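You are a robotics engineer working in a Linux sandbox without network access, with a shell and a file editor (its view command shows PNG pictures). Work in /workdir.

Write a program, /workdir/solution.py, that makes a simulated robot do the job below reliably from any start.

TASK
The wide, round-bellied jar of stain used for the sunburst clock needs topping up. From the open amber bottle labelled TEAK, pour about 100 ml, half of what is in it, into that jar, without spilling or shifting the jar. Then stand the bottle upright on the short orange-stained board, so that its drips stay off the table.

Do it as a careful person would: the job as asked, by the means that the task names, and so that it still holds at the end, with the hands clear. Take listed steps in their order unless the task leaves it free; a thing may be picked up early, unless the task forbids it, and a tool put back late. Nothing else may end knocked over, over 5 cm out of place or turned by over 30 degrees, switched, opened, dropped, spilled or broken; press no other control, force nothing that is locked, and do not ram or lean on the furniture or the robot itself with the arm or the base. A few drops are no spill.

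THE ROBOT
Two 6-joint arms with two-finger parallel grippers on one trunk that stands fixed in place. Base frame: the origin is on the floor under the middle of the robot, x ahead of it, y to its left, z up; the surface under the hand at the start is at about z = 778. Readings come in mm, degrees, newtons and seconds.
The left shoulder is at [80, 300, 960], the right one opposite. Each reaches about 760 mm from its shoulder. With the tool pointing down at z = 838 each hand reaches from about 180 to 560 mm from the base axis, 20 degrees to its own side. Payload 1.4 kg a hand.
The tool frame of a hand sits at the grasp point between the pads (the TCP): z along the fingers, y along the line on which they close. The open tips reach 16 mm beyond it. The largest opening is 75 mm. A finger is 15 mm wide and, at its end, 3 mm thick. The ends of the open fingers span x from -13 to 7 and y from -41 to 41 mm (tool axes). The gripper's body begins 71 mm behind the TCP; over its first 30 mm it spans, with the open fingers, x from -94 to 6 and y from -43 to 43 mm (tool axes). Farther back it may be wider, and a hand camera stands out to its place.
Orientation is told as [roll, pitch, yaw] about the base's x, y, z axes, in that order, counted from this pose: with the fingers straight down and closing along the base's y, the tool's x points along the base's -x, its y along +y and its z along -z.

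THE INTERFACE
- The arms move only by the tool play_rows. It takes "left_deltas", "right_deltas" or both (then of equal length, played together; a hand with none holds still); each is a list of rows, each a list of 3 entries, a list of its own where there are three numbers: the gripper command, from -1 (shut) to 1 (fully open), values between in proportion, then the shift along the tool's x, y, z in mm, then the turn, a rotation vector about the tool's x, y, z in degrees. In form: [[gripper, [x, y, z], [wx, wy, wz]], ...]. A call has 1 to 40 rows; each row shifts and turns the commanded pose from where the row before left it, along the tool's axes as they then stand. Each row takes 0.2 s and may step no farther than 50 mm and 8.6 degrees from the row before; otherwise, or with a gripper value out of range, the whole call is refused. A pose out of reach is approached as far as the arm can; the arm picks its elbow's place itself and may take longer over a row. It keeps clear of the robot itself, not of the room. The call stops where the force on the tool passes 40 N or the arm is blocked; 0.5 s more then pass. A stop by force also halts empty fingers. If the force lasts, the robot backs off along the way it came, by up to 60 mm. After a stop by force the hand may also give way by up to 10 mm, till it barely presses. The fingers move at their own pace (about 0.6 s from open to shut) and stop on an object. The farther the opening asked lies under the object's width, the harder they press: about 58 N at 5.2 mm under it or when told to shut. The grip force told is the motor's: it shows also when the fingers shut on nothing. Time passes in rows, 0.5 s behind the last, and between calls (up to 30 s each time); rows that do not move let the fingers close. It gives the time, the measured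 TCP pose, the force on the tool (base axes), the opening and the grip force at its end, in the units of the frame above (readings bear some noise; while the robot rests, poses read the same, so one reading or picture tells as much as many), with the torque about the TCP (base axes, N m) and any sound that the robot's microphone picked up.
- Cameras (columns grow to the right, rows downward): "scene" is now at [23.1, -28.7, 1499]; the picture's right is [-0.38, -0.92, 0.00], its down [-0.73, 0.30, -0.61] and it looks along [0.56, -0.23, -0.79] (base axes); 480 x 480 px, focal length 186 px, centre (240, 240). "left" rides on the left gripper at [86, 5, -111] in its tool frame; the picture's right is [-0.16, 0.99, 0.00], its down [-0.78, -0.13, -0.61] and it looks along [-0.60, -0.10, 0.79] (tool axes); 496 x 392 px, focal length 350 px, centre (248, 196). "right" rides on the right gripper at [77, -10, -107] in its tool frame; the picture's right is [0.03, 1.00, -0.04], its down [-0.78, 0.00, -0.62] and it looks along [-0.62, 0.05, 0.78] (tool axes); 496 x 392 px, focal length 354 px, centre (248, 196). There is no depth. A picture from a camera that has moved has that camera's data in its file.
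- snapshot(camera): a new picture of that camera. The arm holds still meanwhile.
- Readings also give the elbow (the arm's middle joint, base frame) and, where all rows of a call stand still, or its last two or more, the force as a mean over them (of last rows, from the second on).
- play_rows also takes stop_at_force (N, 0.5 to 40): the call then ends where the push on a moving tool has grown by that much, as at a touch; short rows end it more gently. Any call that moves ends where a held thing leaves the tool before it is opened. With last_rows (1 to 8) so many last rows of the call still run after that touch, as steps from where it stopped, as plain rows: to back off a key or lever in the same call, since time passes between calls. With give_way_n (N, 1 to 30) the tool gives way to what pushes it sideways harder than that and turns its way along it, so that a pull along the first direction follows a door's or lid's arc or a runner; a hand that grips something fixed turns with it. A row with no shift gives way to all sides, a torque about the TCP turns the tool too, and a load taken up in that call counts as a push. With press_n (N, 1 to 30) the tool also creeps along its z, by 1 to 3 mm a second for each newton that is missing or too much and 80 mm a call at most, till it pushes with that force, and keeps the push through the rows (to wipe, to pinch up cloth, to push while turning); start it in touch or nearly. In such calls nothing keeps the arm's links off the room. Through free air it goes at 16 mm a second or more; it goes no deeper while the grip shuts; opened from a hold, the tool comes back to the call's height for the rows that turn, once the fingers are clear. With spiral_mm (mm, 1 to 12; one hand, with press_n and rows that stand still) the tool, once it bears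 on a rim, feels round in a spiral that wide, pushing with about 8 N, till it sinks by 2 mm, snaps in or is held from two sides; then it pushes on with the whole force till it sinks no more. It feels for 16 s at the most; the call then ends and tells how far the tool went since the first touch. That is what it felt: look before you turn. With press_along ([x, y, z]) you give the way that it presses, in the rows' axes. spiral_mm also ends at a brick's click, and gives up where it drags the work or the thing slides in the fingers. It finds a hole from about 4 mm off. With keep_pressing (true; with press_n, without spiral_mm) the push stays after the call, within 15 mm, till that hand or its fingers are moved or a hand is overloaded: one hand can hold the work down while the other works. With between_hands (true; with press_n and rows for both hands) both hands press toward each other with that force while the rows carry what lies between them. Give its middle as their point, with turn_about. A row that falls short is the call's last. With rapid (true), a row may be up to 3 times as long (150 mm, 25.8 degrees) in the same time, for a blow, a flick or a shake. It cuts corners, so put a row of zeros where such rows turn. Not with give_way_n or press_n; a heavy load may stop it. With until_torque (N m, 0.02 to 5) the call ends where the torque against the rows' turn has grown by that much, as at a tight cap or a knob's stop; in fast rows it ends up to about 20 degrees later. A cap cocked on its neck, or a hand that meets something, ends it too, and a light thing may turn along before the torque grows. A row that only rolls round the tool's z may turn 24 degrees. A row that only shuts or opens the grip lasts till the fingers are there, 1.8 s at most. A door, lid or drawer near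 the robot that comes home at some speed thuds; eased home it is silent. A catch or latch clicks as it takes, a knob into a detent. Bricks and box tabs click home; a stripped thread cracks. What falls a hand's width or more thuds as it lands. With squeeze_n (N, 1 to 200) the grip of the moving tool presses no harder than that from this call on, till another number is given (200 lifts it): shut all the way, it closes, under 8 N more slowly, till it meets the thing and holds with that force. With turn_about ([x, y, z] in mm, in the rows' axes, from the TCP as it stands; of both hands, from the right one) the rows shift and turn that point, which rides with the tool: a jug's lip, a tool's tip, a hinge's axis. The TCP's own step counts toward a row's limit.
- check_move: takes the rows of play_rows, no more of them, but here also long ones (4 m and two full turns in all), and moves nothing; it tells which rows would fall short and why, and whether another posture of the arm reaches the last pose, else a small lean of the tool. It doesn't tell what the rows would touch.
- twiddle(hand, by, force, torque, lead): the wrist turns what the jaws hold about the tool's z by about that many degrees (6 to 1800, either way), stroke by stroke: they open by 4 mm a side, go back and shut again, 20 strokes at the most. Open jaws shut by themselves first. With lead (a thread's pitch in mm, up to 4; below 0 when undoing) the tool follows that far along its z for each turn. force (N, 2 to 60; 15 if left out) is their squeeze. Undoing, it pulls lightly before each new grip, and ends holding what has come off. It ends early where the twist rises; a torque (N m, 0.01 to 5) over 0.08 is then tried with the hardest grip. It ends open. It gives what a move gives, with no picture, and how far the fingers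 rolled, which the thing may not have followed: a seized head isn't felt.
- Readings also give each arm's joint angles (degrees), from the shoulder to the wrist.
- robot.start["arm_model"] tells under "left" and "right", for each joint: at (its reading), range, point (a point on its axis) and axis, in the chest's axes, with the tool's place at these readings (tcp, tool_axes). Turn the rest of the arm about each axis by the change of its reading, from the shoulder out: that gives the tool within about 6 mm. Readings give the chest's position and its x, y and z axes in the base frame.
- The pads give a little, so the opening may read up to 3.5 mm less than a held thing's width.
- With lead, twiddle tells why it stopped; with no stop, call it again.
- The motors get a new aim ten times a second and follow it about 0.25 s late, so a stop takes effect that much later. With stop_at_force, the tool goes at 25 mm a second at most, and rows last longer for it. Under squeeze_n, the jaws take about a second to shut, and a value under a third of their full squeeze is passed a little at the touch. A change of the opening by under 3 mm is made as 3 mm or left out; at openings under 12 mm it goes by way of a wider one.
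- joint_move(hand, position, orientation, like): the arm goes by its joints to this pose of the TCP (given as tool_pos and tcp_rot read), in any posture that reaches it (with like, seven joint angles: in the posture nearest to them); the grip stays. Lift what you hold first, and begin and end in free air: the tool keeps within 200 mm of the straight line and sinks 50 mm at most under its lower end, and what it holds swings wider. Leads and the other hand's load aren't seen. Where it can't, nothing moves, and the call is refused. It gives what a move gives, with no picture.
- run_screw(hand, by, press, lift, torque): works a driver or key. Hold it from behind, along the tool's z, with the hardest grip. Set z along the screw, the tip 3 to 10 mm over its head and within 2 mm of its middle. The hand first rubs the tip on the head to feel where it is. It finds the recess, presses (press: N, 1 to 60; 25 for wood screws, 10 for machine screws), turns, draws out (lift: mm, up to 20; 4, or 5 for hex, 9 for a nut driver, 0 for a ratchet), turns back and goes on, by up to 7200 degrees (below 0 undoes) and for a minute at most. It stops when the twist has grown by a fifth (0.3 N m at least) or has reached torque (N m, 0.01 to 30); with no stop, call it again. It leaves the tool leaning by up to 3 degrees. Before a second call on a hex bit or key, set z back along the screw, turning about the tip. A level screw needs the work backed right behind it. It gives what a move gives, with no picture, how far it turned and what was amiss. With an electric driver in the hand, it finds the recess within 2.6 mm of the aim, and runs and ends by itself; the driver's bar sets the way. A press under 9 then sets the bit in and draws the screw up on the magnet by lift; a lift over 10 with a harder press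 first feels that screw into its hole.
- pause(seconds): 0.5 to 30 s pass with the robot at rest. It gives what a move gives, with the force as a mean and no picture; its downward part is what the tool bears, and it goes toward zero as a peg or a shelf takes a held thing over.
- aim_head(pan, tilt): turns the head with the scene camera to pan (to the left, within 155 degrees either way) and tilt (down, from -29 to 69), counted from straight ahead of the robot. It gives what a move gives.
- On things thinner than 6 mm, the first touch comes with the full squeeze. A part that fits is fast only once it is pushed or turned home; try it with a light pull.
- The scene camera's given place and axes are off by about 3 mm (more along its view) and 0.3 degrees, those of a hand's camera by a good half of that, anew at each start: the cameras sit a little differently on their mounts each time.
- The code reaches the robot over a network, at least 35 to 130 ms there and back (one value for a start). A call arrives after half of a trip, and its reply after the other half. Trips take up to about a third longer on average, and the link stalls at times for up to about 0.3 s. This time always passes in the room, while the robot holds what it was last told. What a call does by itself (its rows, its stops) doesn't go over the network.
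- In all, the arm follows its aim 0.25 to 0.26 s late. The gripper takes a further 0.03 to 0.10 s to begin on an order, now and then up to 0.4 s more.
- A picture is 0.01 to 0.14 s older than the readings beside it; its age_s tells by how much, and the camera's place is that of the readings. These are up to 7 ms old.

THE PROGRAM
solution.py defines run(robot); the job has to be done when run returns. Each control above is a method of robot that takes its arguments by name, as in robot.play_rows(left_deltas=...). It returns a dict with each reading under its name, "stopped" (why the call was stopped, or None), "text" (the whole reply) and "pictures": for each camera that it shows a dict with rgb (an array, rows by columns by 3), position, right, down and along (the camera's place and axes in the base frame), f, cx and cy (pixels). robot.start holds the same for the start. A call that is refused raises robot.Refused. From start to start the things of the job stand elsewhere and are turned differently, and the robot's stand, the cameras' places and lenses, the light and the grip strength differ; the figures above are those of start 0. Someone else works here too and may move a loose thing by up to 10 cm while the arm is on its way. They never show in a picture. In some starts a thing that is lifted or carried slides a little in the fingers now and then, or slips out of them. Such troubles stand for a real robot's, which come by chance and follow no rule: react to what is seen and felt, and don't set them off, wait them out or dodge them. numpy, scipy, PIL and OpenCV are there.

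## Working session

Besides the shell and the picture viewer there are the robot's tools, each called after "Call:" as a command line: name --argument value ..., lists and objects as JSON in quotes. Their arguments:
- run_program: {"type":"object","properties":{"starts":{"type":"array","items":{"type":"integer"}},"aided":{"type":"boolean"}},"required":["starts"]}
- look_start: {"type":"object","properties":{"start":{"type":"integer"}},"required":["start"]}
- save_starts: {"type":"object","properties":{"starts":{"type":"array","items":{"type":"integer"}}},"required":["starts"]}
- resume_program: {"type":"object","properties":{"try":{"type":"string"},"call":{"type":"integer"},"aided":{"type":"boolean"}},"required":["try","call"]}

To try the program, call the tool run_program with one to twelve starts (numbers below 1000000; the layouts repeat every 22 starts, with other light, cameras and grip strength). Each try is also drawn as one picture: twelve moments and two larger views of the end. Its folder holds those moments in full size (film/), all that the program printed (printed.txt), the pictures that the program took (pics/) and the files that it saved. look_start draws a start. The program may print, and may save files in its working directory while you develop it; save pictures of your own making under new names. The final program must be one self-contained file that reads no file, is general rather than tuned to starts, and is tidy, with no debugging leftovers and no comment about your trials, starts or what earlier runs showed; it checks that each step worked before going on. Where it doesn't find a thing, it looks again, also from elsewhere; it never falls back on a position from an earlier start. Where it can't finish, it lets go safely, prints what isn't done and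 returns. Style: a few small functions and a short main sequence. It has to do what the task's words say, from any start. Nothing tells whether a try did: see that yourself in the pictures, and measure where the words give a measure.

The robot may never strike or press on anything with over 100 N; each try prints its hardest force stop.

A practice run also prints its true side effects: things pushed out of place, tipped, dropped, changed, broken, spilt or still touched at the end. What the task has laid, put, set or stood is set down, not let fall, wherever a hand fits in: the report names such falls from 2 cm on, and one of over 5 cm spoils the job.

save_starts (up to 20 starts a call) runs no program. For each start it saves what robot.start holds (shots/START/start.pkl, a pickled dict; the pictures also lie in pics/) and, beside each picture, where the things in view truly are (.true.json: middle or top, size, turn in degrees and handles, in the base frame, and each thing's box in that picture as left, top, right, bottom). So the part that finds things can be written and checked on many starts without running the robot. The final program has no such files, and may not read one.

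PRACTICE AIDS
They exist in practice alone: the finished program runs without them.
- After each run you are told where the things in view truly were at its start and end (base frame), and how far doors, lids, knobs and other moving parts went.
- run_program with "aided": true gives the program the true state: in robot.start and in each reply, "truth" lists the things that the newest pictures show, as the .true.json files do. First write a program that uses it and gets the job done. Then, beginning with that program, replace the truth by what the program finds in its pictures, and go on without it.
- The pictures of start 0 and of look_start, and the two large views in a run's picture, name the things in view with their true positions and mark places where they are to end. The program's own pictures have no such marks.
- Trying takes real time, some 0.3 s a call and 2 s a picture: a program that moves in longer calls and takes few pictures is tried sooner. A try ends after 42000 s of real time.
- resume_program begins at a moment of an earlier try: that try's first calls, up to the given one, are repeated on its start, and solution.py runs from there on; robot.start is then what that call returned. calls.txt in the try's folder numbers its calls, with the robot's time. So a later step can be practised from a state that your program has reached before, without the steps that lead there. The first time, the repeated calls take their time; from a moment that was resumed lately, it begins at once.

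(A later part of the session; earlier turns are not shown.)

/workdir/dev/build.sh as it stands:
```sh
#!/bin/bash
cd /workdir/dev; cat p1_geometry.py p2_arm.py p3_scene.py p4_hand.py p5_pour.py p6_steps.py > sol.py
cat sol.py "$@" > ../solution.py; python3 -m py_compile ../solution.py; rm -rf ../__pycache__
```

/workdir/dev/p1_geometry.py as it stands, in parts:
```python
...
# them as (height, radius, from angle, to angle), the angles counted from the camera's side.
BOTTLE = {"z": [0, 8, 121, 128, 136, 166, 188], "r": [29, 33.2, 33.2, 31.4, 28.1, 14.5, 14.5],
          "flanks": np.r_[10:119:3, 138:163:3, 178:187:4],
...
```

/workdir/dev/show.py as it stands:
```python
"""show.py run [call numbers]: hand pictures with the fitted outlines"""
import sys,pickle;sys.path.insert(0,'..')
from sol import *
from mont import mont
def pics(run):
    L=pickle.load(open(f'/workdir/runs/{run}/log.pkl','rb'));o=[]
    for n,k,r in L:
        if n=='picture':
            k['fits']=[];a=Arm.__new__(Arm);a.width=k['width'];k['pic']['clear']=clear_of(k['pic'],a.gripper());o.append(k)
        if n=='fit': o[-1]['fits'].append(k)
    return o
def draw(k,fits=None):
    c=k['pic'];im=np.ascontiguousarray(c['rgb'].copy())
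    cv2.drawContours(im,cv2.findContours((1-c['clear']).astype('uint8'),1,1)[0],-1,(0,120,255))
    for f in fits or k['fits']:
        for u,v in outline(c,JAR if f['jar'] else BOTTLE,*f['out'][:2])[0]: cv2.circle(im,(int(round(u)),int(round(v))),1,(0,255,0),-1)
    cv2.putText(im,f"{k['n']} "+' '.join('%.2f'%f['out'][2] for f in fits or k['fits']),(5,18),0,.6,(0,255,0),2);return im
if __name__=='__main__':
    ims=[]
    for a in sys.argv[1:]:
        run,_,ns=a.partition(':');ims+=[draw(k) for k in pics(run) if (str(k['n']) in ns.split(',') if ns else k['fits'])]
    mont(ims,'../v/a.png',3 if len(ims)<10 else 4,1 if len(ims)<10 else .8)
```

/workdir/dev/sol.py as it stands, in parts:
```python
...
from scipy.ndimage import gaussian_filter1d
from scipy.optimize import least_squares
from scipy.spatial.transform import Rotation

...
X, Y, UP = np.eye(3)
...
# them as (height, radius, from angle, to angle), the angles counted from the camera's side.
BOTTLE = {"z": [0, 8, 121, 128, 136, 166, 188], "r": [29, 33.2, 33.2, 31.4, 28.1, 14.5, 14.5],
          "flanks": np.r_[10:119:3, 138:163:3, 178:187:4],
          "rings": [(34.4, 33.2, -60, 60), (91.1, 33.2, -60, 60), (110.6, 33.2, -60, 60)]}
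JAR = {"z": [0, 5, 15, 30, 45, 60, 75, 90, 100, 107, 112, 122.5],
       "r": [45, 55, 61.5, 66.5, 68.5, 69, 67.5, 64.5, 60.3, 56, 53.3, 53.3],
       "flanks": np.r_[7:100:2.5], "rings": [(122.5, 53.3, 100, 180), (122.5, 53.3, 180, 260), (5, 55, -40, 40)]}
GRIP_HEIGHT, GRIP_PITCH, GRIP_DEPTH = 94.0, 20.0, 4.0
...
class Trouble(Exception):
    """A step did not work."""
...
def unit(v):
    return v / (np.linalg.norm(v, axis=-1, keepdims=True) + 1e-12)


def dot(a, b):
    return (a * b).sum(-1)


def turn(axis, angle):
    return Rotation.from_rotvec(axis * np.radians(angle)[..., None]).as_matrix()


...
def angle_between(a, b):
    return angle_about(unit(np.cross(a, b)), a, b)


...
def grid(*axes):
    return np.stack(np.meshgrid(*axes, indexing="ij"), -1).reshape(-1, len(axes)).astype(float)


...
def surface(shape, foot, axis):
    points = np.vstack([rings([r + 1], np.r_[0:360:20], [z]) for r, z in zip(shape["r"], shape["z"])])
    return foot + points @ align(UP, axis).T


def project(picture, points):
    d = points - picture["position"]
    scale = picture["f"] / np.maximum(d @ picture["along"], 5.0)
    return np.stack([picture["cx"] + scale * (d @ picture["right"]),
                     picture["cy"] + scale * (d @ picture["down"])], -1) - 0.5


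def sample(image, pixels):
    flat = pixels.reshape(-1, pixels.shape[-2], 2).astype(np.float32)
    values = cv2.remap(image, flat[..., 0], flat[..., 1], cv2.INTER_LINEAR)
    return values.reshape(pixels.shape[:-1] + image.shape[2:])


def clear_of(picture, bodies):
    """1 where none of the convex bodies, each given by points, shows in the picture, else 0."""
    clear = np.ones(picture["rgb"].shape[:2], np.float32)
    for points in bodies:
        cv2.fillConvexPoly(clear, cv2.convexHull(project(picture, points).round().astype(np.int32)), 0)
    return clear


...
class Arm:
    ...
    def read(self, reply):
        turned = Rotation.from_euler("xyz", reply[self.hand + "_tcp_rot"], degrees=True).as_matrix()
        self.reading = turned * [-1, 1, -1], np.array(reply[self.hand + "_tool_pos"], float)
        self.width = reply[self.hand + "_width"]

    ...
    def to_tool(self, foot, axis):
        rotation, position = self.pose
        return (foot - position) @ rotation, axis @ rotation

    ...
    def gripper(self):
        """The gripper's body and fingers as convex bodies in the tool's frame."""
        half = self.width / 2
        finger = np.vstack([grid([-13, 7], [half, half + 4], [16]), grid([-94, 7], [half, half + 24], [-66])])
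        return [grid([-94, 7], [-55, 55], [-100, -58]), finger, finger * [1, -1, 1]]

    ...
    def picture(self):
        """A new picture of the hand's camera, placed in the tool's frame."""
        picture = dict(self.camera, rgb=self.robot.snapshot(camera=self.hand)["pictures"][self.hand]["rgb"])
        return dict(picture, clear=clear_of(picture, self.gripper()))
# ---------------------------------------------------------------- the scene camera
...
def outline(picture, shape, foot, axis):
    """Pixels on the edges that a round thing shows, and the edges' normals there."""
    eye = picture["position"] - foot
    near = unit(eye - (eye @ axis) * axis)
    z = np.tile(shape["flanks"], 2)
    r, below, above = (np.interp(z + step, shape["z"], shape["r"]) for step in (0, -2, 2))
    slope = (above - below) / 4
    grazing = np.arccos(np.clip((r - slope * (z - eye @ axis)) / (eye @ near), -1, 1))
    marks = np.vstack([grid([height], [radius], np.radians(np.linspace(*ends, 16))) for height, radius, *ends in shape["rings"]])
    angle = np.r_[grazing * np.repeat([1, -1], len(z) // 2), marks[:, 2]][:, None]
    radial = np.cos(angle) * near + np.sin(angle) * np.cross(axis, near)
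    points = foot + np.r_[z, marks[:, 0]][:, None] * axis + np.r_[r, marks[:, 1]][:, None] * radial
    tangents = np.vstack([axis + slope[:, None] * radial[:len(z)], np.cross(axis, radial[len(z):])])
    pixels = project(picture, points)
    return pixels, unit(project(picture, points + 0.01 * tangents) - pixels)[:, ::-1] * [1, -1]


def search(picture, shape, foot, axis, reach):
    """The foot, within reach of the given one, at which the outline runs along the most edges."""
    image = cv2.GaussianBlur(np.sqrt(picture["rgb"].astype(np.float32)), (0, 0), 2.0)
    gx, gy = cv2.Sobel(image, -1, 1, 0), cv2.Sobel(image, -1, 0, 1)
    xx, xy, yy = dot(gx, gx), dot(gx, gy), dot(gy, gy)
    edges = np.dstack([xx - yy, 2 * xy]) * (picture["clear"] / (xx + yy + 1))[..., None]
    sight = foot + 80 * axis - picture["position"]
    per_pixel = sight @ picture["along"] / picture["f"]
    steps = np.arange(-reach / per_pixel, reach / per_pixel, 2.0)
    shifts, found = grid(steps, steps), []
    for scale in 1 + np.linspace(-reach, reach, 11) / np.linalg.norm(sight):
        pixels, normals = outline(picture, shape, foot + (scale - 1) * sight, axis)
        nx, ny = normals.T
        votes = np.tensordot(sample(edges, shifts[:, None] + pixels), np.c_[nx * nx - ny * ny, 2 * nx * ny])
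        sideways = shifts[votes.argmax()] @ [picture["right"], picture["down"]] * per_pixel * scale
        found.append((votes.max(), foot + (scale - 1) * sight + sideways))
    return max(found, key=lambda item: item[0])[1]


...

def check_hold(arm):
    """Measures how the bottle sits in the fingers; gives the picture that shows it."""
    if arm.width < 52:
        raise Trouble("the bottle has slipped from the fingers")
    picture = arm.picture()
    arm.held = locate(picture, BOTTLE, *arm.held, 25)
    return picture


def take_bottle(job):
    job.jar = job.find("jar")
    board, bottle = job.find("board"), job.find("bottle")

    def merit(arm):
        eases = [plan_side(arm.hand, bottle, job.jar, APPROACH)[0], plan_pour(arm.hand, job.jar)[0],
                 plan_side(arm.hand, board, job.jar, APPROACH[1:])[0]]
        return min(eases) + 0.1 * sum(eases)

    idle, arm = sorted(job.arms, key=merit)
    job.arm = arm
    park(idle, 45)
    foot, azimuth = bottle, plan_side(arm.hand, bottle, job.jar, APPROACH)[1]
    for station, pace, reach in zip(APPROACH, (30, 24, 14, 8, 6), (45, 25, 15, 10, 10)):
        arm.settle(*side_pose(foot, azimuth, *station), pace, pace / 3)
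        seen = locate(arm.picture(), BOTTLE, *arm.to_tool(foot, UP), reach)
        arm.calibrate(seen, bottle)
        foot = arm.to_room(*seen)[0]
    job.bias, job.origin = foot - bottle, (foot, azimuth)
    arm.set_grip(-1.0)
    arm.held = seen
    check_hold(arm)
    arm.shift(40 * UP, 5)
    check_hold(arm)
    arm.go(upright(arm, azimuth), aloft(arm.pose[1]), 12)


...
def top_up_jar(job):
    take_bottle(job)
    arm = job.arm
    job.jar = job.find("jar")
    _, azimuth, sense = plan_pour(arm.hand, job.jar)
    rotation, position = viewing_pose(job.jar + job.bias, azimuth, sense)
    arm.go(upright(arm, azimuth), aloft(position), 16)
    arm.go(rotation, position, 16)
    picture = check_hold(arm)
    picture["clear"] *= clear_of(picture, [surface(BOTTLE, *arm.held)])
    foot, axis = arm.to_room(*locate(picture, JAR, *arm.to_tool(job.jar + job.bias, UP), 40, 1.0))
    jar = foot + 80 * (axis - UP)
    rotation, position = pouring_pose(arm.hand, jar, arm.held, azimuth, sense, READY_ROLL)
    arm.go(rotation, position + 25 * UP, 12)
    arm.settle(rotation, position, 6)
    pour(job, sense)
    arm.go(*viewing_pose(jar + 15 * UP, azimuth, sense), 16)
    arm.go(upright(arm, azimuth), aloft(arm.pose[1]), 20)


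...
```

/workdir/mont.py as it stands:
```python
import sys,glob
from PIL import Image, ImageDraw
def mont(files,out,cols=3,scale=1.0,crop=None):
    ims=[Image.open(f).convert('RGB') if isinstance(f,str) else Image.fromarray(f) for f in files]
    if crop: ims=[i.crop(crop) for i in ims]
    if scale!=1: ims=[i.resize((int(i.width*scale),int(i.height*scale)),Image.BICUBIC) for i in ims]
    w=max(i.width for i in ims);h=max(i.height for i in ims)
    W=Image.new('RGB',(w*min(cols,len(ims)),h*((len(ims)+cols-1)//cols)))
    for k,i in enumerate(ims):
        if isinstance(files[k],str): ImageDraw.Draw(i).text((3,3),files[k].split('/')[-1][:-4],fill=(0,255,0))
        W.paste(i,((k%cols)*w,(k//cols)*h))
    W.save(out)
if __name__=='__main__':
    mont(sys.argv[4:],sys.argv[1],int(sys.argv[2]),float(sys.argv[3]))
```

View /workdir/v/a.png

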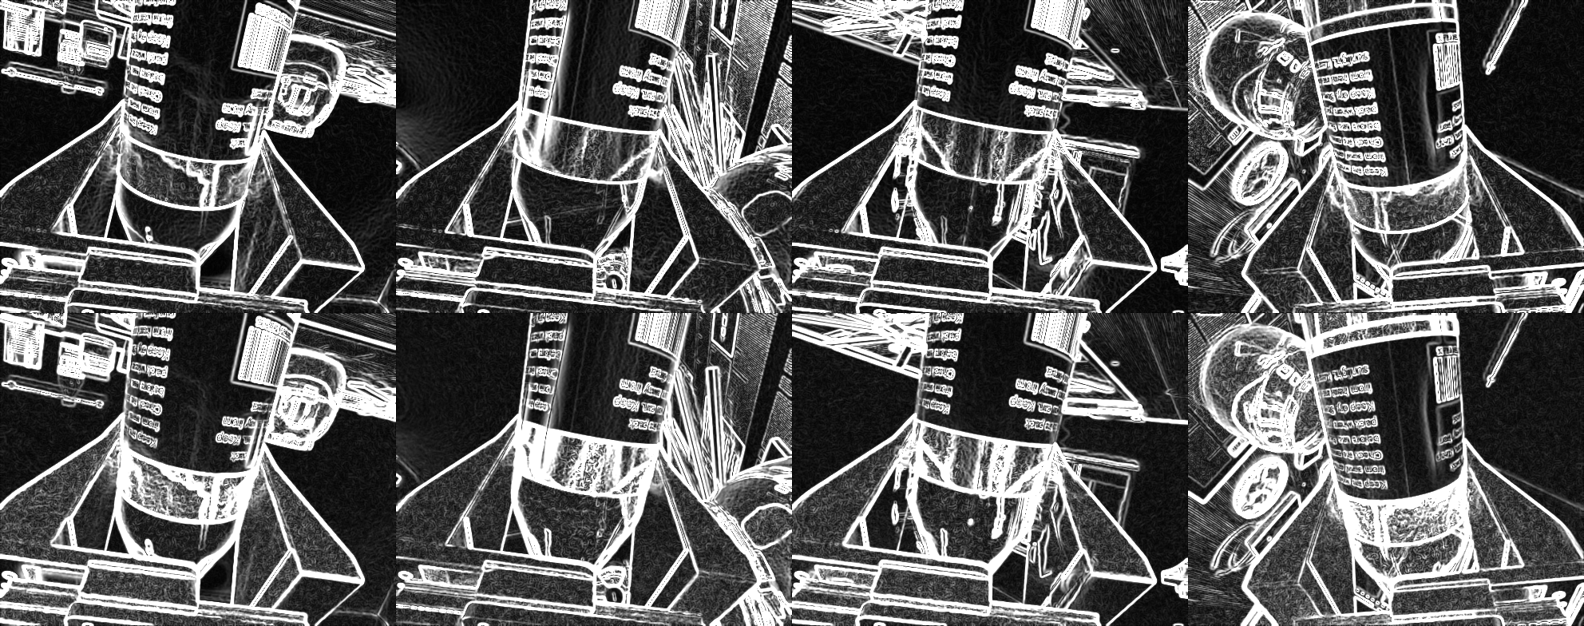

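```bash
cd /workdir/dev && python3 - <<'E'
s=open('p4_hand.py').read()
s=s[:s.index('def search')]+'''def edge_directions(picture):
    """Each pixel's edge direction as a double angle; all distinct edges count alike."""
    image = cv2.GaussianBlur(np.sqrt(picture["rgb"].astype(np.float32)), (0, 0), 1.5)
    gx, gy = cv2.Sobel(image, -1, 1, 0), cv2.Sobel(image, -1, 0, 1)
    xx, xy, yy = dot(gx, gx), dot(gx, gy), dot(gy, gy)
    return np.dstack([xx - yy, 2 * xy]) * (picture["clear"] / (xx + yy + 2))[..., None]


def search(picture, shape, feet, axis, reach):
    """Of the feet, each shifted across the view by up to reach, the one whose outline meets most edges."""
    edges, found = edge_directions(picture), []
    for foot in feet:
        per_pixel = (foot + 80 * axis - picture["position"]) @ picture["along"] / picture["f"]
        steps = np.arange(-reach / per_pixel, reach / per_pixel, 2.0)
        shifts = grid(steps, steps)
        pixels, normals = outline(picture, shape, foot, axis)
        nx, ny = normals.T
        votes = np.tensordot(sample(edges, shifts[:, None] + pixels), np.c_[nx * nx - ny * ny, 2 * nx * ny])
        found.append((votes.max(), foot + per_pixel * shifts[votes.argmax()] @ [picture["right"], picture["down"]]))
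    return max(found, key=lambda item: item[0])[1]


def refine(picture, shape, foot, axis, leeway):
    """Fits the outline to the edges near it; gives foot, axis and the share of it that lies on an edge.

    The leeway tells how readily the fit may shift along, and lean about, each of the three axes.
    """
    image = np.sqrt(picture["rgb"].astype(np.float32))

    def placed(change):
        leaning = turn(change[3:], 1.0) @ axis
        return foot + change[:3] + GRIP_HEIGHT * (axis - leaning), leaning

    change, stiffness = np.zeros(6), np.diag(1 / np.square(leeway))
    for span in (6, 4, 3, 2, 2):
        pixels, normals = outline(picture, shape, *placed(change))
        across = np.arange(-span, span + 0.01, 0.1)
        ahead, behind = (sample(image, pixels[:, None] + normals[:, None] * (across[:, None] + s)) for s in (0.7, -0.7))
        contrast = gaussian_filter1d(np.linalg.norm(ahead - behind, axis=-1), 3, axis=1)
        gaps = across[contrast.argmax(1)]
        shown = sample(picture["clear"], np.array([pixels + s * normals for s in (span + 2, -span - 2)])).min(0) > 0.9
        used = shown & (contrast.max(1) > 0.3)
        slopes = np.array([dot(outline(picture, shape, *placed(change + nudge))[0] - pixels, normals) * 100
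                           for nudge in np.eye(6) / 100])
        step = np.zeros(6)
        for _ in range(6):
            weighted = slopes * used / (1 + (4 * (gaps - step @ slopes) / span) ** 2)
            step = np.linalg.solve(weighted @ slopes.T + stiffness, weighted @ gaps - stiffness @ change)
        change = change + step
    return (*placed(change), np.sum(used & (abs(gaps - step @ slopes) < 0.8)) / max(shown.sum(), 40))


def locate(picture, shape, feet, axis, reach, leeway):
    """A round thing's foot and axis in a hand's picture."""
    foot, axis, share = refine(picture, shape, search(picture, shape, feet, axis, reach), axis, leeway)
    if share < 0.5:
        raise Trouble(f"the hand's camera does not show the {shape['name']} where it should be")
    return foot, axis


def sight(arm, picture, shape, foot, reach, lean):
    """A thing that stands within reach of a foot in the room, as the hand's camera sees it."""
    foot, axis = arm.to_tool(foot, UP)
    feet = foot + np.linspace(-reach, reach, 11)[:, None] * unit(foot + 80 * axis - picture["position"])
    return locate(picture, shape, feet, axis, reach, [20, 20, 20, lean, lean, lean])


def check_hold(arm):
    """Measures how the bottle sits in the fingers, in which it may slide; gives the picture."""
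    if arm.width < 52:
        raise Trouble("the bottle has slipped from the fingers")
    picture, (foot, axis) = arm.picture(), arm.held
    feet = foot - np.arange(-8, 32, 0.5)[:, None] * axis
    arm.held = locate(picture, BOTTLE, feet, axis, 4, [1, 1, 1, 0.2, 0.2, 0.2])
    return picture
'''
open('p4_hand.py','w').write(s)
s=open('p6_steps.py').read()
a=s.index('def check_hold');b=s.index('def take_bottle');s=s[:a]+s[b:]
s=s.replace('locate(arm.picture(), BOTTLE, *arm.to_tool(foot, UP), reach)','sight(arm, arm.picture(), BOTTLE, foot, reach, 5.0)')
s=s.replace('locate(picture, JAR, *arm.to_tool(job.jar + job.bias, UP), 40, 1.0)','sight(arm, picture, JAR, job.jar + job.bias, 50, 0.3)')
s=s.replace('picture["clear"] *= clear_of(picture, [surface(BOTTLE, *arm.held)])','picture["clear"] = clear_of(picture, arm.gripper() + [surface(BOTTLE, *arm.held)])')
s=s.replace('foot + 80 * (axis - UP)','foot + JAR["z"][-1] * (axis - UP)')
open('p6_steps.py','w').write(s)
s=open('p2_arm.py').read()
s=s.replace('[-100, -58]','[-100, -63]').replace('clear_of(picture, self.gripper())','clear_of(picture, self.gripper()[:1])').replace('half = self.width / 2','half = self.width / 2 + 2')
open('p2_arm.py','w').write(s)
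s=open('p1_geometry.py').read()
s=s.replace('from scipy.optimize import least_squares\n','').replace('BOTTLE = {"z"','BOTTLE = {"name": "bottle", "z"').replace('JAR = {"z"','JAR = {"name": "jar", "z"')
s=s.replace('np.r_[10:119:3, 138:163:3, 178:187:4]','np.r_[10:110:4, 112:163:2.5, 178:187:4]').replace('np.linspace(*ends, 16)','np.linspace(*ends, 20)')
open('p1_geometry.py','w').write(s)
E
sed -i 's/np.linspace(\*ends, 16)/np.linspace(*ends, 20)/' p4_hand.py; sed -i "s/a.gripper())/a.gripper()[:1])/" show.py; ./build.sh wrap.py
cat > t4.py <<'E'
from show import *
import sol
np.set_printoptions(precision=1,suppress=True,linewidth=220)
R=[];f0=sol.refine
def rf(*a): r=f0(*a);R.append(r);return r
sol.refine=rf
class A: pass
ims=[];res=[]
for run in sys.argv[1:]:
    a=A();a.held=None
    for k in pics(run):
        if k['held'] is None: continue
        a.held=a.held or k['held'];a.width=k['width'];a.picture=lambda:k['pic']
        try: check_hold(a)
        except Trouble: pass
        r=R[-1];print(k['n'],r[0]+94*r[1],np.degrees(np.arcsin(r[1][1:])),'%.2f'%r[2],end=' | ')
        px,n=outline(k['pic'],BOTTLE,*r[:2]);im=np.sqrt(k['pic']['rgb'].astype('f'));ac=np.arange(-3,3,.1)
        g=gaussian_filter1d(np.linalg.norm(sample(im,px[:,None]+n[:,None]*(ac[:,None]+.7))-sample(im,px[:,None]+n[:,None]*(ac[:,None]-.7)),axis=-1),3,axis=1)
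        res.append(np.where(sample(k['pic']['clear'],px)>.9,ac[g.argmax(1)],np.nan))
    m=np.nanmedian(res,0);N=len(BOTTLE['flanks']);print();print(np.c_[BOTTLE['flanks'],m[:N],-m[N:2*N]].T[:,8:42]);print(m[2*N:].reshape(3,-1));res=[]
E
python3 -W ignore t4.py 013_start0 013_start7
```

```text
20 [-1.  -0.2 -3.3] [ -0.2 -19.4] 0.42 | 22 [-1.  -0.3 -3.3] [ -0.1 -19.4] 0.31 | 27 [-0.8 -0.1 -4. ] [ -0.1 -19.3] 0.48 | 
[[ 42.   46.   50.   54.   58.   62.   66.   70.   74.   78.   82.   86.   90.   94.   98.  102.  106.  112.  114.5 117.  119.5 122.  124.5 127.  129.5 132.  134.5 137.  139.5 142.  144.5 147.  149.5 152. ]
 [  1.2   0.1   0.4   0.7   0.4   0.8   0.5   0.5   0.9   0.6  -0.3  -0.4  -0.1   2.    0.2   1.    1.3   0.8   2.6   2.7   2.3   1.1   0.3  -0.6  -0.7  -0.9   0.   -0.3  -2.   -2.2   nan   nan   nan   nan]
 [  0.5   0.2  -1.2  -1.   -1.4  -0.2  -0.2  -2.4  -1.3  -1.1   0.5  -2.    1.    0.9  -2.6  -0.8  -1.1   1.    0.8  -0.4  -1.5  -1.6   3.    1.2  -1.2   2.7   2.5   2.5   0.9  -0.1   0.9   nan   nan   nan]]
[[-2.  -0.3  2.9  1.8  1.3  0.9  0.7  0.3  0.3  0.2 -0.1 -0.4 -0.4 -0.7 -0.6 -0.7 -0.6 -0.6 -0.5 -0.4]
 [ 1.6 -1.3  0.2 -3.  -2.3 -1.5 -0.7 -0.4  0.   0.7  1.2  1.2  1.5  1.6  1.9  1.9  1.6  1.4  1.   0.6]
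 [-1.5 -1.4  2.1 -2.5 -3.  -3.  -1.7 -1.  -0.3  0.2  0.8  1.1  1.3  1.6  1.7  2.   1.6  1.4  0.7  0.4]]
21 [-3.2 -0.3  0.9] [  0.1 -20.4] 0.42 | 23 [-1.2  0.8 -1.5] [  0.1 -20.2] 0.44 | 28 [ 7.8 -1.7  0.4] [ -0.  -20.3] 0.34 | 33 [11.9 -0.7 -0.3] [  0.2 -20.3] 0.39 | 35 [11.8 -1.2 -0.2] [  0.1 -20.3] 0.36 | 37 [10.6  1.1  1.4] [  0.  -20.2] 0.32 | 39 [10.6  1.   1.4] [  0.2 -20.3] 0.32 | 41 [11.   1.2  1.2] [  0.2 -20.3] 0.38 | 43 [10.8  1.1  1.1] [  0.1 -20.3] 0.31 | 45 [12.8 -0.7 -1.2] [  0.1 -20.3] 0.50 | 47 [12.9 -0.7 -1.5] [  0.1 -20.4] 0.50 | 49 [12.1  1.4  0. ] [  0.  -20.4] 0.42 | 51 [12.5  1.6 -0.6] [  0.1 -20.4] 0.42 | 53 [12.2  1.4 -0.2] [  0.1 -20.4] 0.38 | 55 [12.4  1.5 -0.4] [  0.1 -20.4] 0.43 | 57 [12.2  1.4 -0.2] [  0.2 -20.5] 0.38 | 59 [13.1  1.9 -1.5] [  0.1 -20.4] 0.38 | 61 [12.6  1.7 -0.7] [  0.2 -20.4] 0.41 | 63 [12.4  1.5 -0.4] [  0.1 -20.4] 0.40 | 65 [12.8 -0.6 -1.3] [  0.2 -20.4] 0.51 | 67 [12.3  1.5 -0.3] [  0.2 -20.4] 0.46 | 69 [12.6  1.7 -0.7] [  0.2 -20.4] 0.42 | 71 [12.6  1.7 -0.8] [  0.2 -20.5] 0.42 | 75 [12.3  1.6 -0.4] [  0.2 -20.4] 0.51 | 78 [11.8  1.4 -0.2] [  0.2 -20.5] 0.31 | 86 [12.4 -0.1 -0.8] [  0.2 -20.4] 0.39 | 
[[ 42.   46.   50.   54.   58.   62.   66.   70.   74.   78.   82.   86.   90.   94.   98.  102.  106.  112.  114.5 117.  119.5 122.  124.5 127.  129.5 132.  134.5 137.  139.5 142.  144.5 147.  149.5 152. ]
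 [  0.8   1.4   0.9   2.5   2.1   1.7   1.5   1.4   1.2   0.7   0.7   0.1   0.3  -0.2  -0.3   1.5   0.1  -0.5   0.1   1.    0.9  -0.3   2.2  -1.2  -1.5  -1.7  -1.8  -1.8  -3.   -2.9  -3.   -2.3  -0.7   0.1]
 [  0.9  -0.1   0.5  -0.1   0.2   0.1  -0.3  -0.8   0.   -0.9  -0.8  -0.4   0.2  -0.2  -0.8   1.8  -0.1  -0.2  -0.4   0.3  -1.4  -0.4   0.7   0.4   1.3   1.3   0.3  -0.3   0.4   0.4   0.8   1.   -0.3  -0. ]]
[[ 1.7  0.2 -1.1 -1.3  0.2 -0.8  nan  nan  nan  nan  nan  nan  nan  nan  nan  nan  nan  nan  nan  nan]
 [-0.5 -0.2 -0.9 -0.3 -0.2 -0.  -0.1 -0.5 -0.5 -0.3 -0.  -0.1  0.1  0.2  0.7  1.1  2.1  2.9  1.6 -0.6]
 [-0.3 -1.  -2.1 -0.8 -0.4 -0.2 -0.2  0.4  0.5  0.7  1.   1.7  2.   2.3  2.9  2.2  2.4  0.6 -1.  -2.4]]
```

```bash
cd /workdir/dev && cat > t3.py <<'E'
from show import *
ims=[]
for run,prs in (('013_start0',((18,20),(22,27))),('013_start7',((19,21),(23,28),(28,33),(33,86)))):
    P={k['n']:k['pic']['rgb'].astype('f').mean(-1) for k in pics(run)}
    def E(g):
        g=cv2.GaussianBlur(np.sqrt(g),(0,0),.8);return np.clip(np.hypot(cv2.Sobel(g,-1,1,0),cv2.Sobel(g,-1,0,1))*70,0,255)
    for a,b in prs: ims.append(np.dstack([E(P[a]),E(P[b]),E(P[b])]).astype('uint8')[:350,110:390])
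mont(ims,'../v/a.png',3,1.8)
E
python3 t3.py
```

```text
(no output)
```

View /workdir/v/a.png

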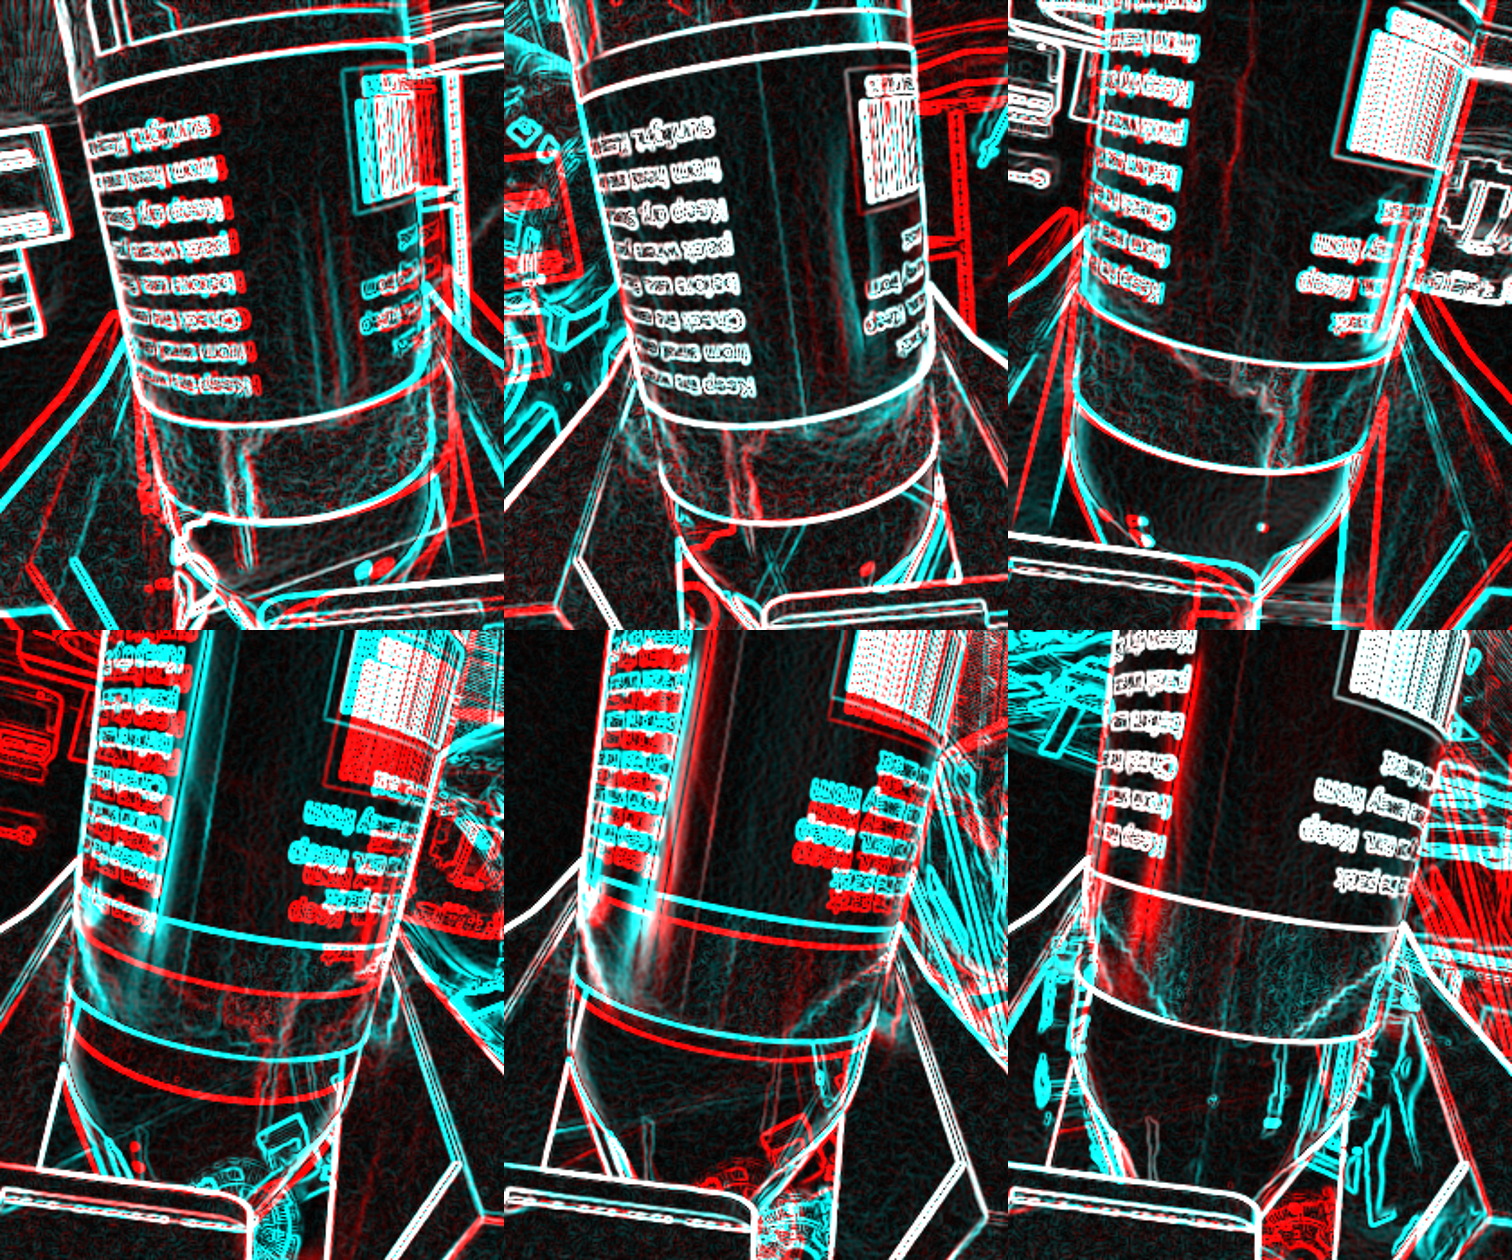

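```bash
cd /workdir/dev && cat > t5.py <<'E'
from show import *
np.set_printoptions(precision=1,suppress=True,linewidth=220)
for run,ns in (('013_start0',(20,22,27)),('013_start7',(21,23))):
    P=pics(run);h=[k['held'] for k in P if k['held']][0]
    for k in P:
        if k['n'] in ns:
            print(k['n'],k['width'],end=': ')
            for q in (.93,.945,.955,.965,.975,.99):
                S=np.array([1,q,1]);c=k['pic'];c=dict(c,position=c['position']/S,**{a:c[a]*S for a in ('right','down','along')})
                r=refine(c,BOTTLE,*h,[1,1,1,1,1,1]);r=refine(c,BOTTLE,*r[:2],[1,1,1,1,1,1]);print(q,'%.2f'%r[2],*((r[0]+94*r[1],np.degrees(np.arcsin(r[1][1:]))) if q in(.955,.965) else ()),end=' | ')
            print()
E
python3 t5.py
```

```text
20 60.1: 0.93 0.79 | 0.945 0.74 | 0.955 0.50 [-1.  -2.  -3.4] [ -0.5 -19.4] | 0.965 0.50 [-0.9 -1.6 -3.1] [ -0.6 -19. ] | 0.975 0.49 | 0.99 0.55 | 
22 60.1: 0.93 0.70 | 0.945 0.79 | 0.955 0.54 [-1.  -2.  -3.4] [ -0.5 -19.5] | 0.965 0.49 [-1.  -1.8 -3.2] [ -0.7 -19.4] | 0.975 0.45 | 0.99 0.54 | 
27 60.1: 0.93 0.73 | 0.945 0.80 | 0.955 0.64 [-0.8 -2.3 -3.3] [ -0.2 -18.8] | 0.965 0.40 [-1.1 -2.2 -3.1] [  0.2 -19.4] | 0.975 0.56 | 0.99 0.53 | 
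21 60.0: 0.93 0.81 | 0.945 0.87 | 0.955 0.83 [-0.2 -0.4 -2.8] [  0.1 -20.5] | 0.965 0.70 [-1.1 -0.3 -1.9] [  0.  -20.8] | 0.975 0.69 | 0.99 0.65 | 
23 60.0: 0.93 0.84 | 0.945 0.85 | 0.955 0.80 [-0.2 -0.3 -2.8] [  0.1 -20.5] | 0.965 0.70 [-1.1 -0.2 -1.9] [  0.1 -20.8] | 0.975 0.67 | 0.99 0.66 | 
```

```bash
cd /workdir/dev && python3 - <<'E'
s=open('p4_hand.py').read()
s=s.replace('''def check_hold(arm):''','''def squeezed(picture, width):
    """The picture with its camera so distorted that the bottle, which gives in the grip, is round again."""
    scale = np.array([1, min(1, (width + 2.3) / 66.4), 1])
    return dict(picture, position=picture["position"] / scale,
                **{key: picture[key] * scale for key in ("right", "down", "along")})


def check_hold(arm):''')
s=s.replace("locate(picture, BOTTLE, feet, axis, 4, [1, 1, 1, 0.2, 0.2, 0.2])","locate(squeezed(picture, arm.width), BOTTLE, feet, axis, 3, [1, 1, 1, 0.5, 0.5, 0.5])")
open('p4_hand.py','w').write(s)
E
./build.sh wrap.py; sed -i "s/px,n=outline(k\['pic'\]/px,n=outline(squeezed(k['pic'],k['width'])/" t4.py; python3 -W ignore t4.py 013_start0 013_start7
```

```text
20 [-0.8 -2.1 -3.7] [ -0.3 -19.3] 0.84 | 22 [-0.8 -2.1 -3.9] [ -0.3 -19.4] 0.84 | 27 [-0.7 -2.2 -3.7] [ -0.3 -19. ] 0.84 | 
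[[ 42.   46.   50.   54.   58.   62.   66.   70.   74.   78.   82.   86.   90.   94.   98.  102.  106.  112.  114.5 117.  119.5 122.  124.5 127.  129.5 132.  134.5 137.  139.5 142.  144.5 147.  149.5 152. ]
 [  0.9  -0.2   0.1   0.3   0.    0.6   0.1   0.6   0.6   0.4  -0.7  -0.7  -0.2   2.3   0.1  -0.1   0.4   0.9   2.9   2.5   2.1   1.2   0.4  -0.2  -0.1  -0.6   0.9  -0.2  -0.2  -0.3   nan   nan   nan   nan]
 [ -0.1  -0.3   0.3   2.3  -0.   -0.3   2.   -0.   -0.2  -0.7  -0.5  -0.4   0.2   3.    0.8   0.9  -0.6   1.3   2.3   1.7   1.6   0.7   0.1  -0.    0.1   0.4   0.8  -0.5  -0.6  -0.4   0.6   nan   nan   nan]]
[[-0.1  0.  -0.2  0.   0.  -0.1 -0.1 -0.1  0.1 -0.1  0.  -0.1 -0.2 -0.1 -0.1 -0.1 -0.2 -0.1  0.   0. ]
 [-0.2  0.1  0.2  0.2  0.   0.2  0.   0.   0.3  0.4  0.1  0.1  0.4  0.3  0.7  0.5  0.6  0.5  0.2  0.2]
 [-0.4 -0.7 -0.5 -0.6 -0.5 -0.4 -0.4 -0.3 -0.1  0.  -0.2 -0.1  0.   0.2  0.3  0.5  0.3  0.3 -0.1  0. ]]
21 [ 1.  -0.4 -4. ] [  0.1 -20.2] 0.82 | 23 [ 1.1 -0.4 -3.9] [  0.2 -20.1] 0.86 | 28 [ 8.5 -0.7 -2.1] [  0.3 -21.5] 0.61 | 33 [10.9 -0.7 -0.5] [  0.2 -22.1] 0.44 | 35 [10.8 -0.7 -0.5] [  0.  -22.3] 0.49 | 37 [10.8 -0.8 -0.6] [ -0.  -22.4] 0.51 | 39 [10.3 -0.7 -0.6] [ -0.1 -23.3] 0.62 | 41 [ 9.5 -0.8 -0.3] [  0.1 -24.4] 0.69 | 43 [ 9.3 -0.7 -0.7] [  0.3 -25.1] 0.70 | 45 [ 9.  -0.9 -0.5] [  0.2 -25.4] 0.70 | 47 [ 8.9 -0.8 -0.5] [  0.2 -25.6] 0.75 | 49 [ 9.  -0.7 -0.6] [  0.4 -25.7] 0.80 | 51 [ 8.9 -0.7 -0.6] [  0.4 -25.7] 0.79 | 53 [ 9.  -0.6 -0.6] [  0.5 -25.6] 0.80 | 55 [ 9.  -0.7 -0.5] [  0.5 -25.6] 0.83 | 57 [ 9.  -0.6 -0.5] [  0.5 -25.5] 0.78 | 59 [ 9.  -0.7 -0.4] [  0.5 -25.4] 0.72 | 61 [ 9.  -0.6 -0.6] [  0.5 -25.5] 0.74 | 63 [ 9.  -0.6 -0.6] [  0.5 -25.5] 0.73 | 65 [ 9.  -0.6 -0.6] [  0.5 -25.6] 0.73 | 67 [ 9.1 -0.7 -0.7] [  0.4 -25.6] 0.73 | 69 [ 9.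  -0.7 -0.6] [  0.4 -25.6] 0.70 | 71 [ 9.1 -0.6 -0.6] [  0.5 -25.5] 0.73 | 75 [ 9.  -0.7 -0.5] [  0.5 -25.6] 0.77 | 78 [ 9.  -0.7 -0.6] [  0.4 -25.6] 0.80 | 86 [ 8.8 -0.6 -0.3] [  0.2 -25.6] 0.70 | 
[[ 42.   46.   50.   54.   58.   62.   66.   70.   74.   78.   82.   86.   90.   94.   98.  102.  106.  112.  114.5 117.  119.5 122.  124.5 127.  129.5 132.  134.5 137.  139.5 142.  144.5 147.  149.5 152. ]
 [  nan  -0.3  -3.    0.1  -0.1  -0.1  -0.1  -0.4  -0.2  -0.6  -0.2  -0.6  -0.5  -0.8   2.    0.2   0.4   0.9   0.7   1.4   1.4   0.4   1.9  -0.9  -1.9  -1.8  -0.2   0.8   1.3   0.3   0.3   0.2   0.4  -2.3]
 [  0.2   0.1   1.8   0.3  -1.3  -0.2   0.3   0.2  -0.5  -0.2  -0.    0.4  -0.3  -0.2  -0.1  -0.3   1.3   1.1   2.    1.7   1.7   1.1   0.2   0.   -0.5  -0.9  -0.6  -0.7   0.1  -0.1  -0.3   0.6  -0.2   3. ]]
[[ 2.2 -1.9  nan  nan  nan  nan  nan  nan  nan  nan  nan  nan  nan  nan  nan  nan  nan  nan  nan  nan]
 [ 0.6  0.5  0.5  0.3  0.5  0.5  0.3  0.2  0.   0.   0.1 -0.3  0.  -0.3 -0.1 -0.3 -0.1 -0.1 -0.1  0. ]
 [ 0.3  0.4  0.2  0.3  0.2 -0.4  0.1 -0.1 -0.1 -0.3 -0.5 -0.1  0.  -0.1 -0.2 -0.2 -0.3 -0.2  0.2  0.2]]
```

```bash
cd /workdir/dev && python3 - <<'E'
s=open('p4_hand.py').read()
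s=s.replace('''def search(picture, shape, feet, axis, reach):
    """Of the feet, each shifted''','''def search(picture, shape, guesses, reach):
    """Of the guesses, each shifted''').replace('for foot in feet:','for foot, axis in guesses:')
s=s.replace('''        found.append((votes.max(), foot + per_pixel * shifts[votes.argmax()] @ [picture["right"], picture["down"]]))
    return max(found, key=lambda item: item[0])[1]''','''        shift = per_pixel * shifts[votes.argmax()] @ [picture["right"], picture["down"]]
        found.append((votes.max(), foot + shift, axis))
    return max(found, key=lambda item: item[0])[1:]''')
s=s.replace('def locate(picture, shape, feet, axis, reach','def locate(picture, shape, guesses, reach').replace('search(picture, shape, feet, axis, reach), axis, leeway','*search(picture, shape, guesses, reach), leeway')
s=s.replace('''    feet = foot + np.linspace(-reach, reach, 11)[:, None] * unit(foot + 80 * axis - picture["position"])
    return locate(picture, shape, feet, axis,''','''    ray = unit(foot + 80 * axis - picture["position"])
    guesses = [(foot + depth * ray, axis) for depth in np.linspace(-reach, reach, 13)]
    return locate(picture, shape, guesses,''')
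s=s.replace('''    feet = foot - np.arange(-8, 32, 0.5)[:, None] * axis
''','''    guesses = [(pivot @ (foot - slide * axis), pivot @ axis)
               for pivot in turn(Y, np.r_[-12:13:4]) for slide in range(-6, 31, 3)]
''').replace('BOTTLE, feet, axis, 3, [1, 1, 1, 0.5, 0.5, 0.5]','BOTTLE, guesses, 3, [3, 1, 3, 0.5, 3, 0.5]').replace('in which it may slide;','in which it may slide and swing;')
open('p4_hand.py','w').write(s)
s=open('p1_geometry.py').read()
s=s.replace('''"z": [0, 8, 121, 128, 136, 166, 188], "r": [29, 33.2, 33.2, 31.4, 28.1, 14.5, 14.5],''','''"z": [0, 8, 110, 114, 121, 128, 136, 166, 188],
          "r": [29, 33.2, 33.2, 32.7, 32.5, 31.4, 28.1, 14.5, 14.5],''')
open('p1_geometry.py','w').write(s)
E
./build.sh wrap.py; time python3 -W ignore t4.py 013_start0 013_start7 | grep -v '^ *\[\[* *-*[0-2]\.[0-9].\{60,110\}$'
```

```text
20 [-0.9 -2.  -3.8] [ -0.2 -19.4] 0.85 | 22 [-0.9 -2.  -3.9] [ -0.3 -19.5] 0.84 | 27 [-0.7 -2.1 -3.8] [ -0.2 -19. ] 0.80 | 
[[ 42.   46.   50.   54.   58.   62.   66.   70.   74.   78.   82.   86.   90.   94.   98.  102.  106.  112.  114.5 117.  119.5 122.  124.5 127.  129.5 132.  134.5 137.  139.5 142.  144.5 147.  149.5 152. ]
 [  0.8  -0.2   0.    0.3   0.    0.6   0.1   0.6   0.6   0.3  -0.7  -0.7  -0.2   2.5   0.   -0.2   0.2   0.6   1.5   0.7   0.5   0.    0.   -0.5   0.   -0.5   0.8  -0.1   0.   -0.1   nan   nan   nan   nan]
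 [ -0.2  -0.3   0.3   2.2  -0.   -0.3   2.1  -0.   -0.1  -0.6  -0.4  -0.3   0.3   3.    0.9   1.1   1.2   1.2   2.1   0.5   0.1  -0.3  -0.6  -0.2   0.4   0.7   1.5  -0.2  -0.2  -0.4  -0.    nan   nan   nan]]
21 [ 1.2 -0.5 -4.1] [  0.1 -20.1] 0.84 | 23 [ 1.2 -0.5 -4.1] [  0.1 -20.1] 0.88 | 28 [ 7.8 -0.7 -2.3] [  0.2 -23.2] 0.83 | 33 [ 9.  -0.8 -0.9] [  0.2 -26. ] 0.84 | 35 [ 9.  -0.8 -0.9] [  0.2 -26. ] 0.82 | 37 [ 9.  -0.8 -0.9] [  0.2 -26. ] 0.87 | 39 [ 8.9 -0.8 -0.7] [  0.2 -26. ] 0.80 | 41 [ 8.9 -0.9 -0.7] [  0.1 -25.9] 0.79 | 43 [ 8.9 -0.8 -0.8] [  0.2 -26.1] 0.87 | 45 [ 8.9 -0.8 -0.8] [  0.3 -26. ] 0.84 | 47 [ 9.  -0.7 -0.7] [  0.3 -25.8] 0.81 | 49 [ 9.  -0.7 -0.7] [  0.4 -25.8] 0.83 | 51 [ 9.  -0.7 -0.7] [  0.4 -25.7] 0.85 | 53 [ 9.1 -0.7 -0.7] [  0.5 -25.6] 0.87 | 55 [ 9.  -0.7 -0.7] [  0.5 -25.7] 0.86 | 57 [ 9.1 -0.7 -0.7] [  0.5 -25.6] 0.84 | 59 [ 9.  -0.7 -0.7] [  0.4 -25.7] 0.80 | 61 [ 9.  -0.7 -0.8] [  0.3 -25.8] 0.78 | 63 [ 9.1 -0.7 -0.7] [  0.4 -25.6] 0.78 | 65 [ 9.  -0.7 -0.8] [  0.3 -25.8] 0.78 | 67 [ 9.  -0.7 -0.9] [  0.3 -25.9] 0.80 | 69 [ 9.1 -0.7 -0.8] [  0.3 -25.7] 0.76 | 71 [ 9.  -0.7 -0.8] [  0.4 -25.8] 0.77 | 75 [ 9.  -0.7 -0.7] [  0.5 -25.7] 0.82 | 78 [ 9.1 -0.7 -0.7] [  0.4 -25.6] 0.86 | 86 [ 9.1 -0.7 -0.6] [  0.2 -25.4] 0.72 | 
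[[ 42.   46.   50.   54.   58.   62.   66.   70.   74.   78.   82.   86.   90.   94.   98.  102.  106.  112.  114.5 117.  119.5 122.  124.5 127.  129.5 132.  134.5 137.  139.5 142.  144.5 147.  149.5 152. ]
 [  nan  -0.1  -0.1   0.   -0.2  -0.1  -0.1  -0.3  -0.2  -0.5  -0.1  -0.5  -0.4  -0.6   1.2   0.2   0.7   0.9   0.4   0.1  -0.1  -0.8   1.7  -0.4  -1.3  -1.1   0.4   1.5   1.9   0.2   0.5   0.4   0.4   nan]
 [  0.3   0.2   0.3   0.5  -1.2  -0.2  -0.3   0.3  -0.9  -0.3  -0.1   0.4  -0.4  -0.3  -0.   -0.3   1.4   0.9   0.5   0.4  -0.1  -0.3  -0.9  -0.4  -0.4  -0.7  -0.1   0.1   2.   -0.   -0.2   0.    0.    nan]]
 [ 0.   0.1  0.   0.1  0.  -0.5  0.1 -0.1 -0.1 -0.4 -0.4 -0.1 -0.1 -0.1 -0.4 -0.3 -0.6 -0.4 -0.2 -0.1]]
real	0m2.510s
user	0m2.591s
sys	0m0.118s
```

```bash
cd /workdir/dev && cat > liq0.py <<'E'
from show import *
np.set_printoptions(precision=1,suppress=True,linewidth=220)
class A: pass
def frames(run,lo=64):
    a=A();a.held=None;o=[]
    for k in pics(run):
        if k['held'] is None: a.held=None;continue
        a.held=a.held or k['held'];a.width=k['width'];a.picture=lambda:k['pic']
        try: check_hold(a)
        except Trouble: pass
        k['h']=a.held;k['up']=UP@k['pose'][0];k['tilt']=angle_between(k['up'],a.held[1])
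        if k['tilt']>lo: o.append(k)
    return o
def wall(k,s,r,lv,side=1):
    foot,axis=k['h'];up=k['up'];c=up@axis;v=unit(up-c*axis);n=np.cross(axis,v);n*=np.sign(n@(k['pic']['position']-foot))*side
    h=(lv[:,None]-(s-120)*c)/np.sqrt(1-c*c)
    return foot+s[:,None]*axis+h[...,None]*v+np.sqrt(np.maximum(r*r-h*h,0))[...,None]*n
E
cat > t6.py <<'E'
from liq0 import *
F=frames('013_start7');ims=[]
for k in F:
    if k['n'] in (41,49,59,71):
        Z=5;im=np.clip(cv2.resize(k['pic']['rgb'][200:340,190:330],None,fx=Z,fy=Z,interpolation=cv2.INTER_CUBIC)*1.7,0,255).astype('uint8')
        for r in (28,31):
            s=np.r_[112:160:4.]
            px,_=outline(k['pic'],{'z':[0,200],'r':[r,r],'flanks':s,'rings':[(0,1,0,1)]},*k['h'])
            for (u,v),z in zip((px[:2*len(s)]-[190,200]+.5)*Z,np.r_[s,s]): cv2.circle(im,(int(u),int(v)),3 if z%20==0 else 1,(0,255,0) if r==28 else (0,200,255),-1)
        for r in (12,16,20,24):
            s=np.r_[132:180:4.]
            px,_=outline(k['pic'],{'z':[0,200],'r':[r,r],'flanks':s,'rings':[(0,1,0,1)]},*k['h'])
            for (u,v),z in zip((px[:2*len(s)]-[190,200]+.5)*Z,np.r_[s,s]): cv2.circle(im,(int(u),int(v)),3 if z%20==0 else 1,(255,255,0),-1)
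        ims.append(im)
mont(ims,'../v/a.png',2)
lv=np.arange(-26,6,.1);s=np.r_[113:127:1.]
for k in F:
    o=[]
    for r in (28,31):
        g=np.log(k['pic']['rgb'][...,1].astype('f')+5);p=sample(g,project(k['pic'],wall(k,s,r,lv)));d=np.median(gaussian_filter1d(p,3,axis=0,order=1),1);o+=[lv[d.argmax()]]
    print(k['n'],'t %.1f tilt %.1f'%(k['t'],k['tilt']),k['truth']['teak stain bottle']['tilt'],np.array(o),'%.3f'%d.max())
E
python3 t6.py
```

```text
33 t 57.0 tilt 68.8 67 [-19.2 -19.5] 0.029
35 t 58.3 tilt 70.6 69 [-18.2 -18.2] 0.030
37 t 59.4 tilt 73.3 72 [-15.9 -15.8] 0.054
39 t 60.5 tilt 75.8 74 [-14.1 -13.8] 0.047
41 t 61.6 tilt 78.7 77 [-13.4 -13. ] 0.055
43 t 62.6 tilt 79.9 79 [-11.  -10.7] 0.085
45 t 63.6 tilt 81.1 80 [-10.   -9.7] 0.092
47 t 64.5 tilt 82.3 81 [-9.2 -8.8] 0.080
49 t 65.4 tilt 83.4 82 [-8.2 -7.8] 0.078
51 t 66.3 tilt 84.7 83 [-7.3 -6.8] 0.099
53 t 67.4 tilt 85.8 84 [-6.5 -5.9] 0.096
55 t 68.3 tilt 87.2 86 [-5.8 -5.2] 0.101
57 t 69.3 tilt 88.5 87 [-4.8 -4.1] 0.098
59 t 70.2 tilt 89.6 88 [-4.6 -3.9] 0.090
61 t 71.1 tilt 90.8 89 [-5.1 -4.3] 0.083
63 t 72.8 tilt 90.8 89 [-6.9 -6. ] 0.055
65 t 74.5 tilt 90.8 89 [-7.7 -6.9] 0.086
67 t 76.2 tilt 90.7 89 [-8.2 -7.3] 0.090
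69 t 78.0 tilt 90.8 89 [-8.3 -7.5] 0.098
71 t 79.6 tilt 90.8 89 [-8.8 -7.8] 0.086
75 t 82.6 tilt 87.9 86 [-10.8 -10. ] 0.085
78 t 85.7 tilt 84.3 83 [-13.9 -13.1] 0.066
```

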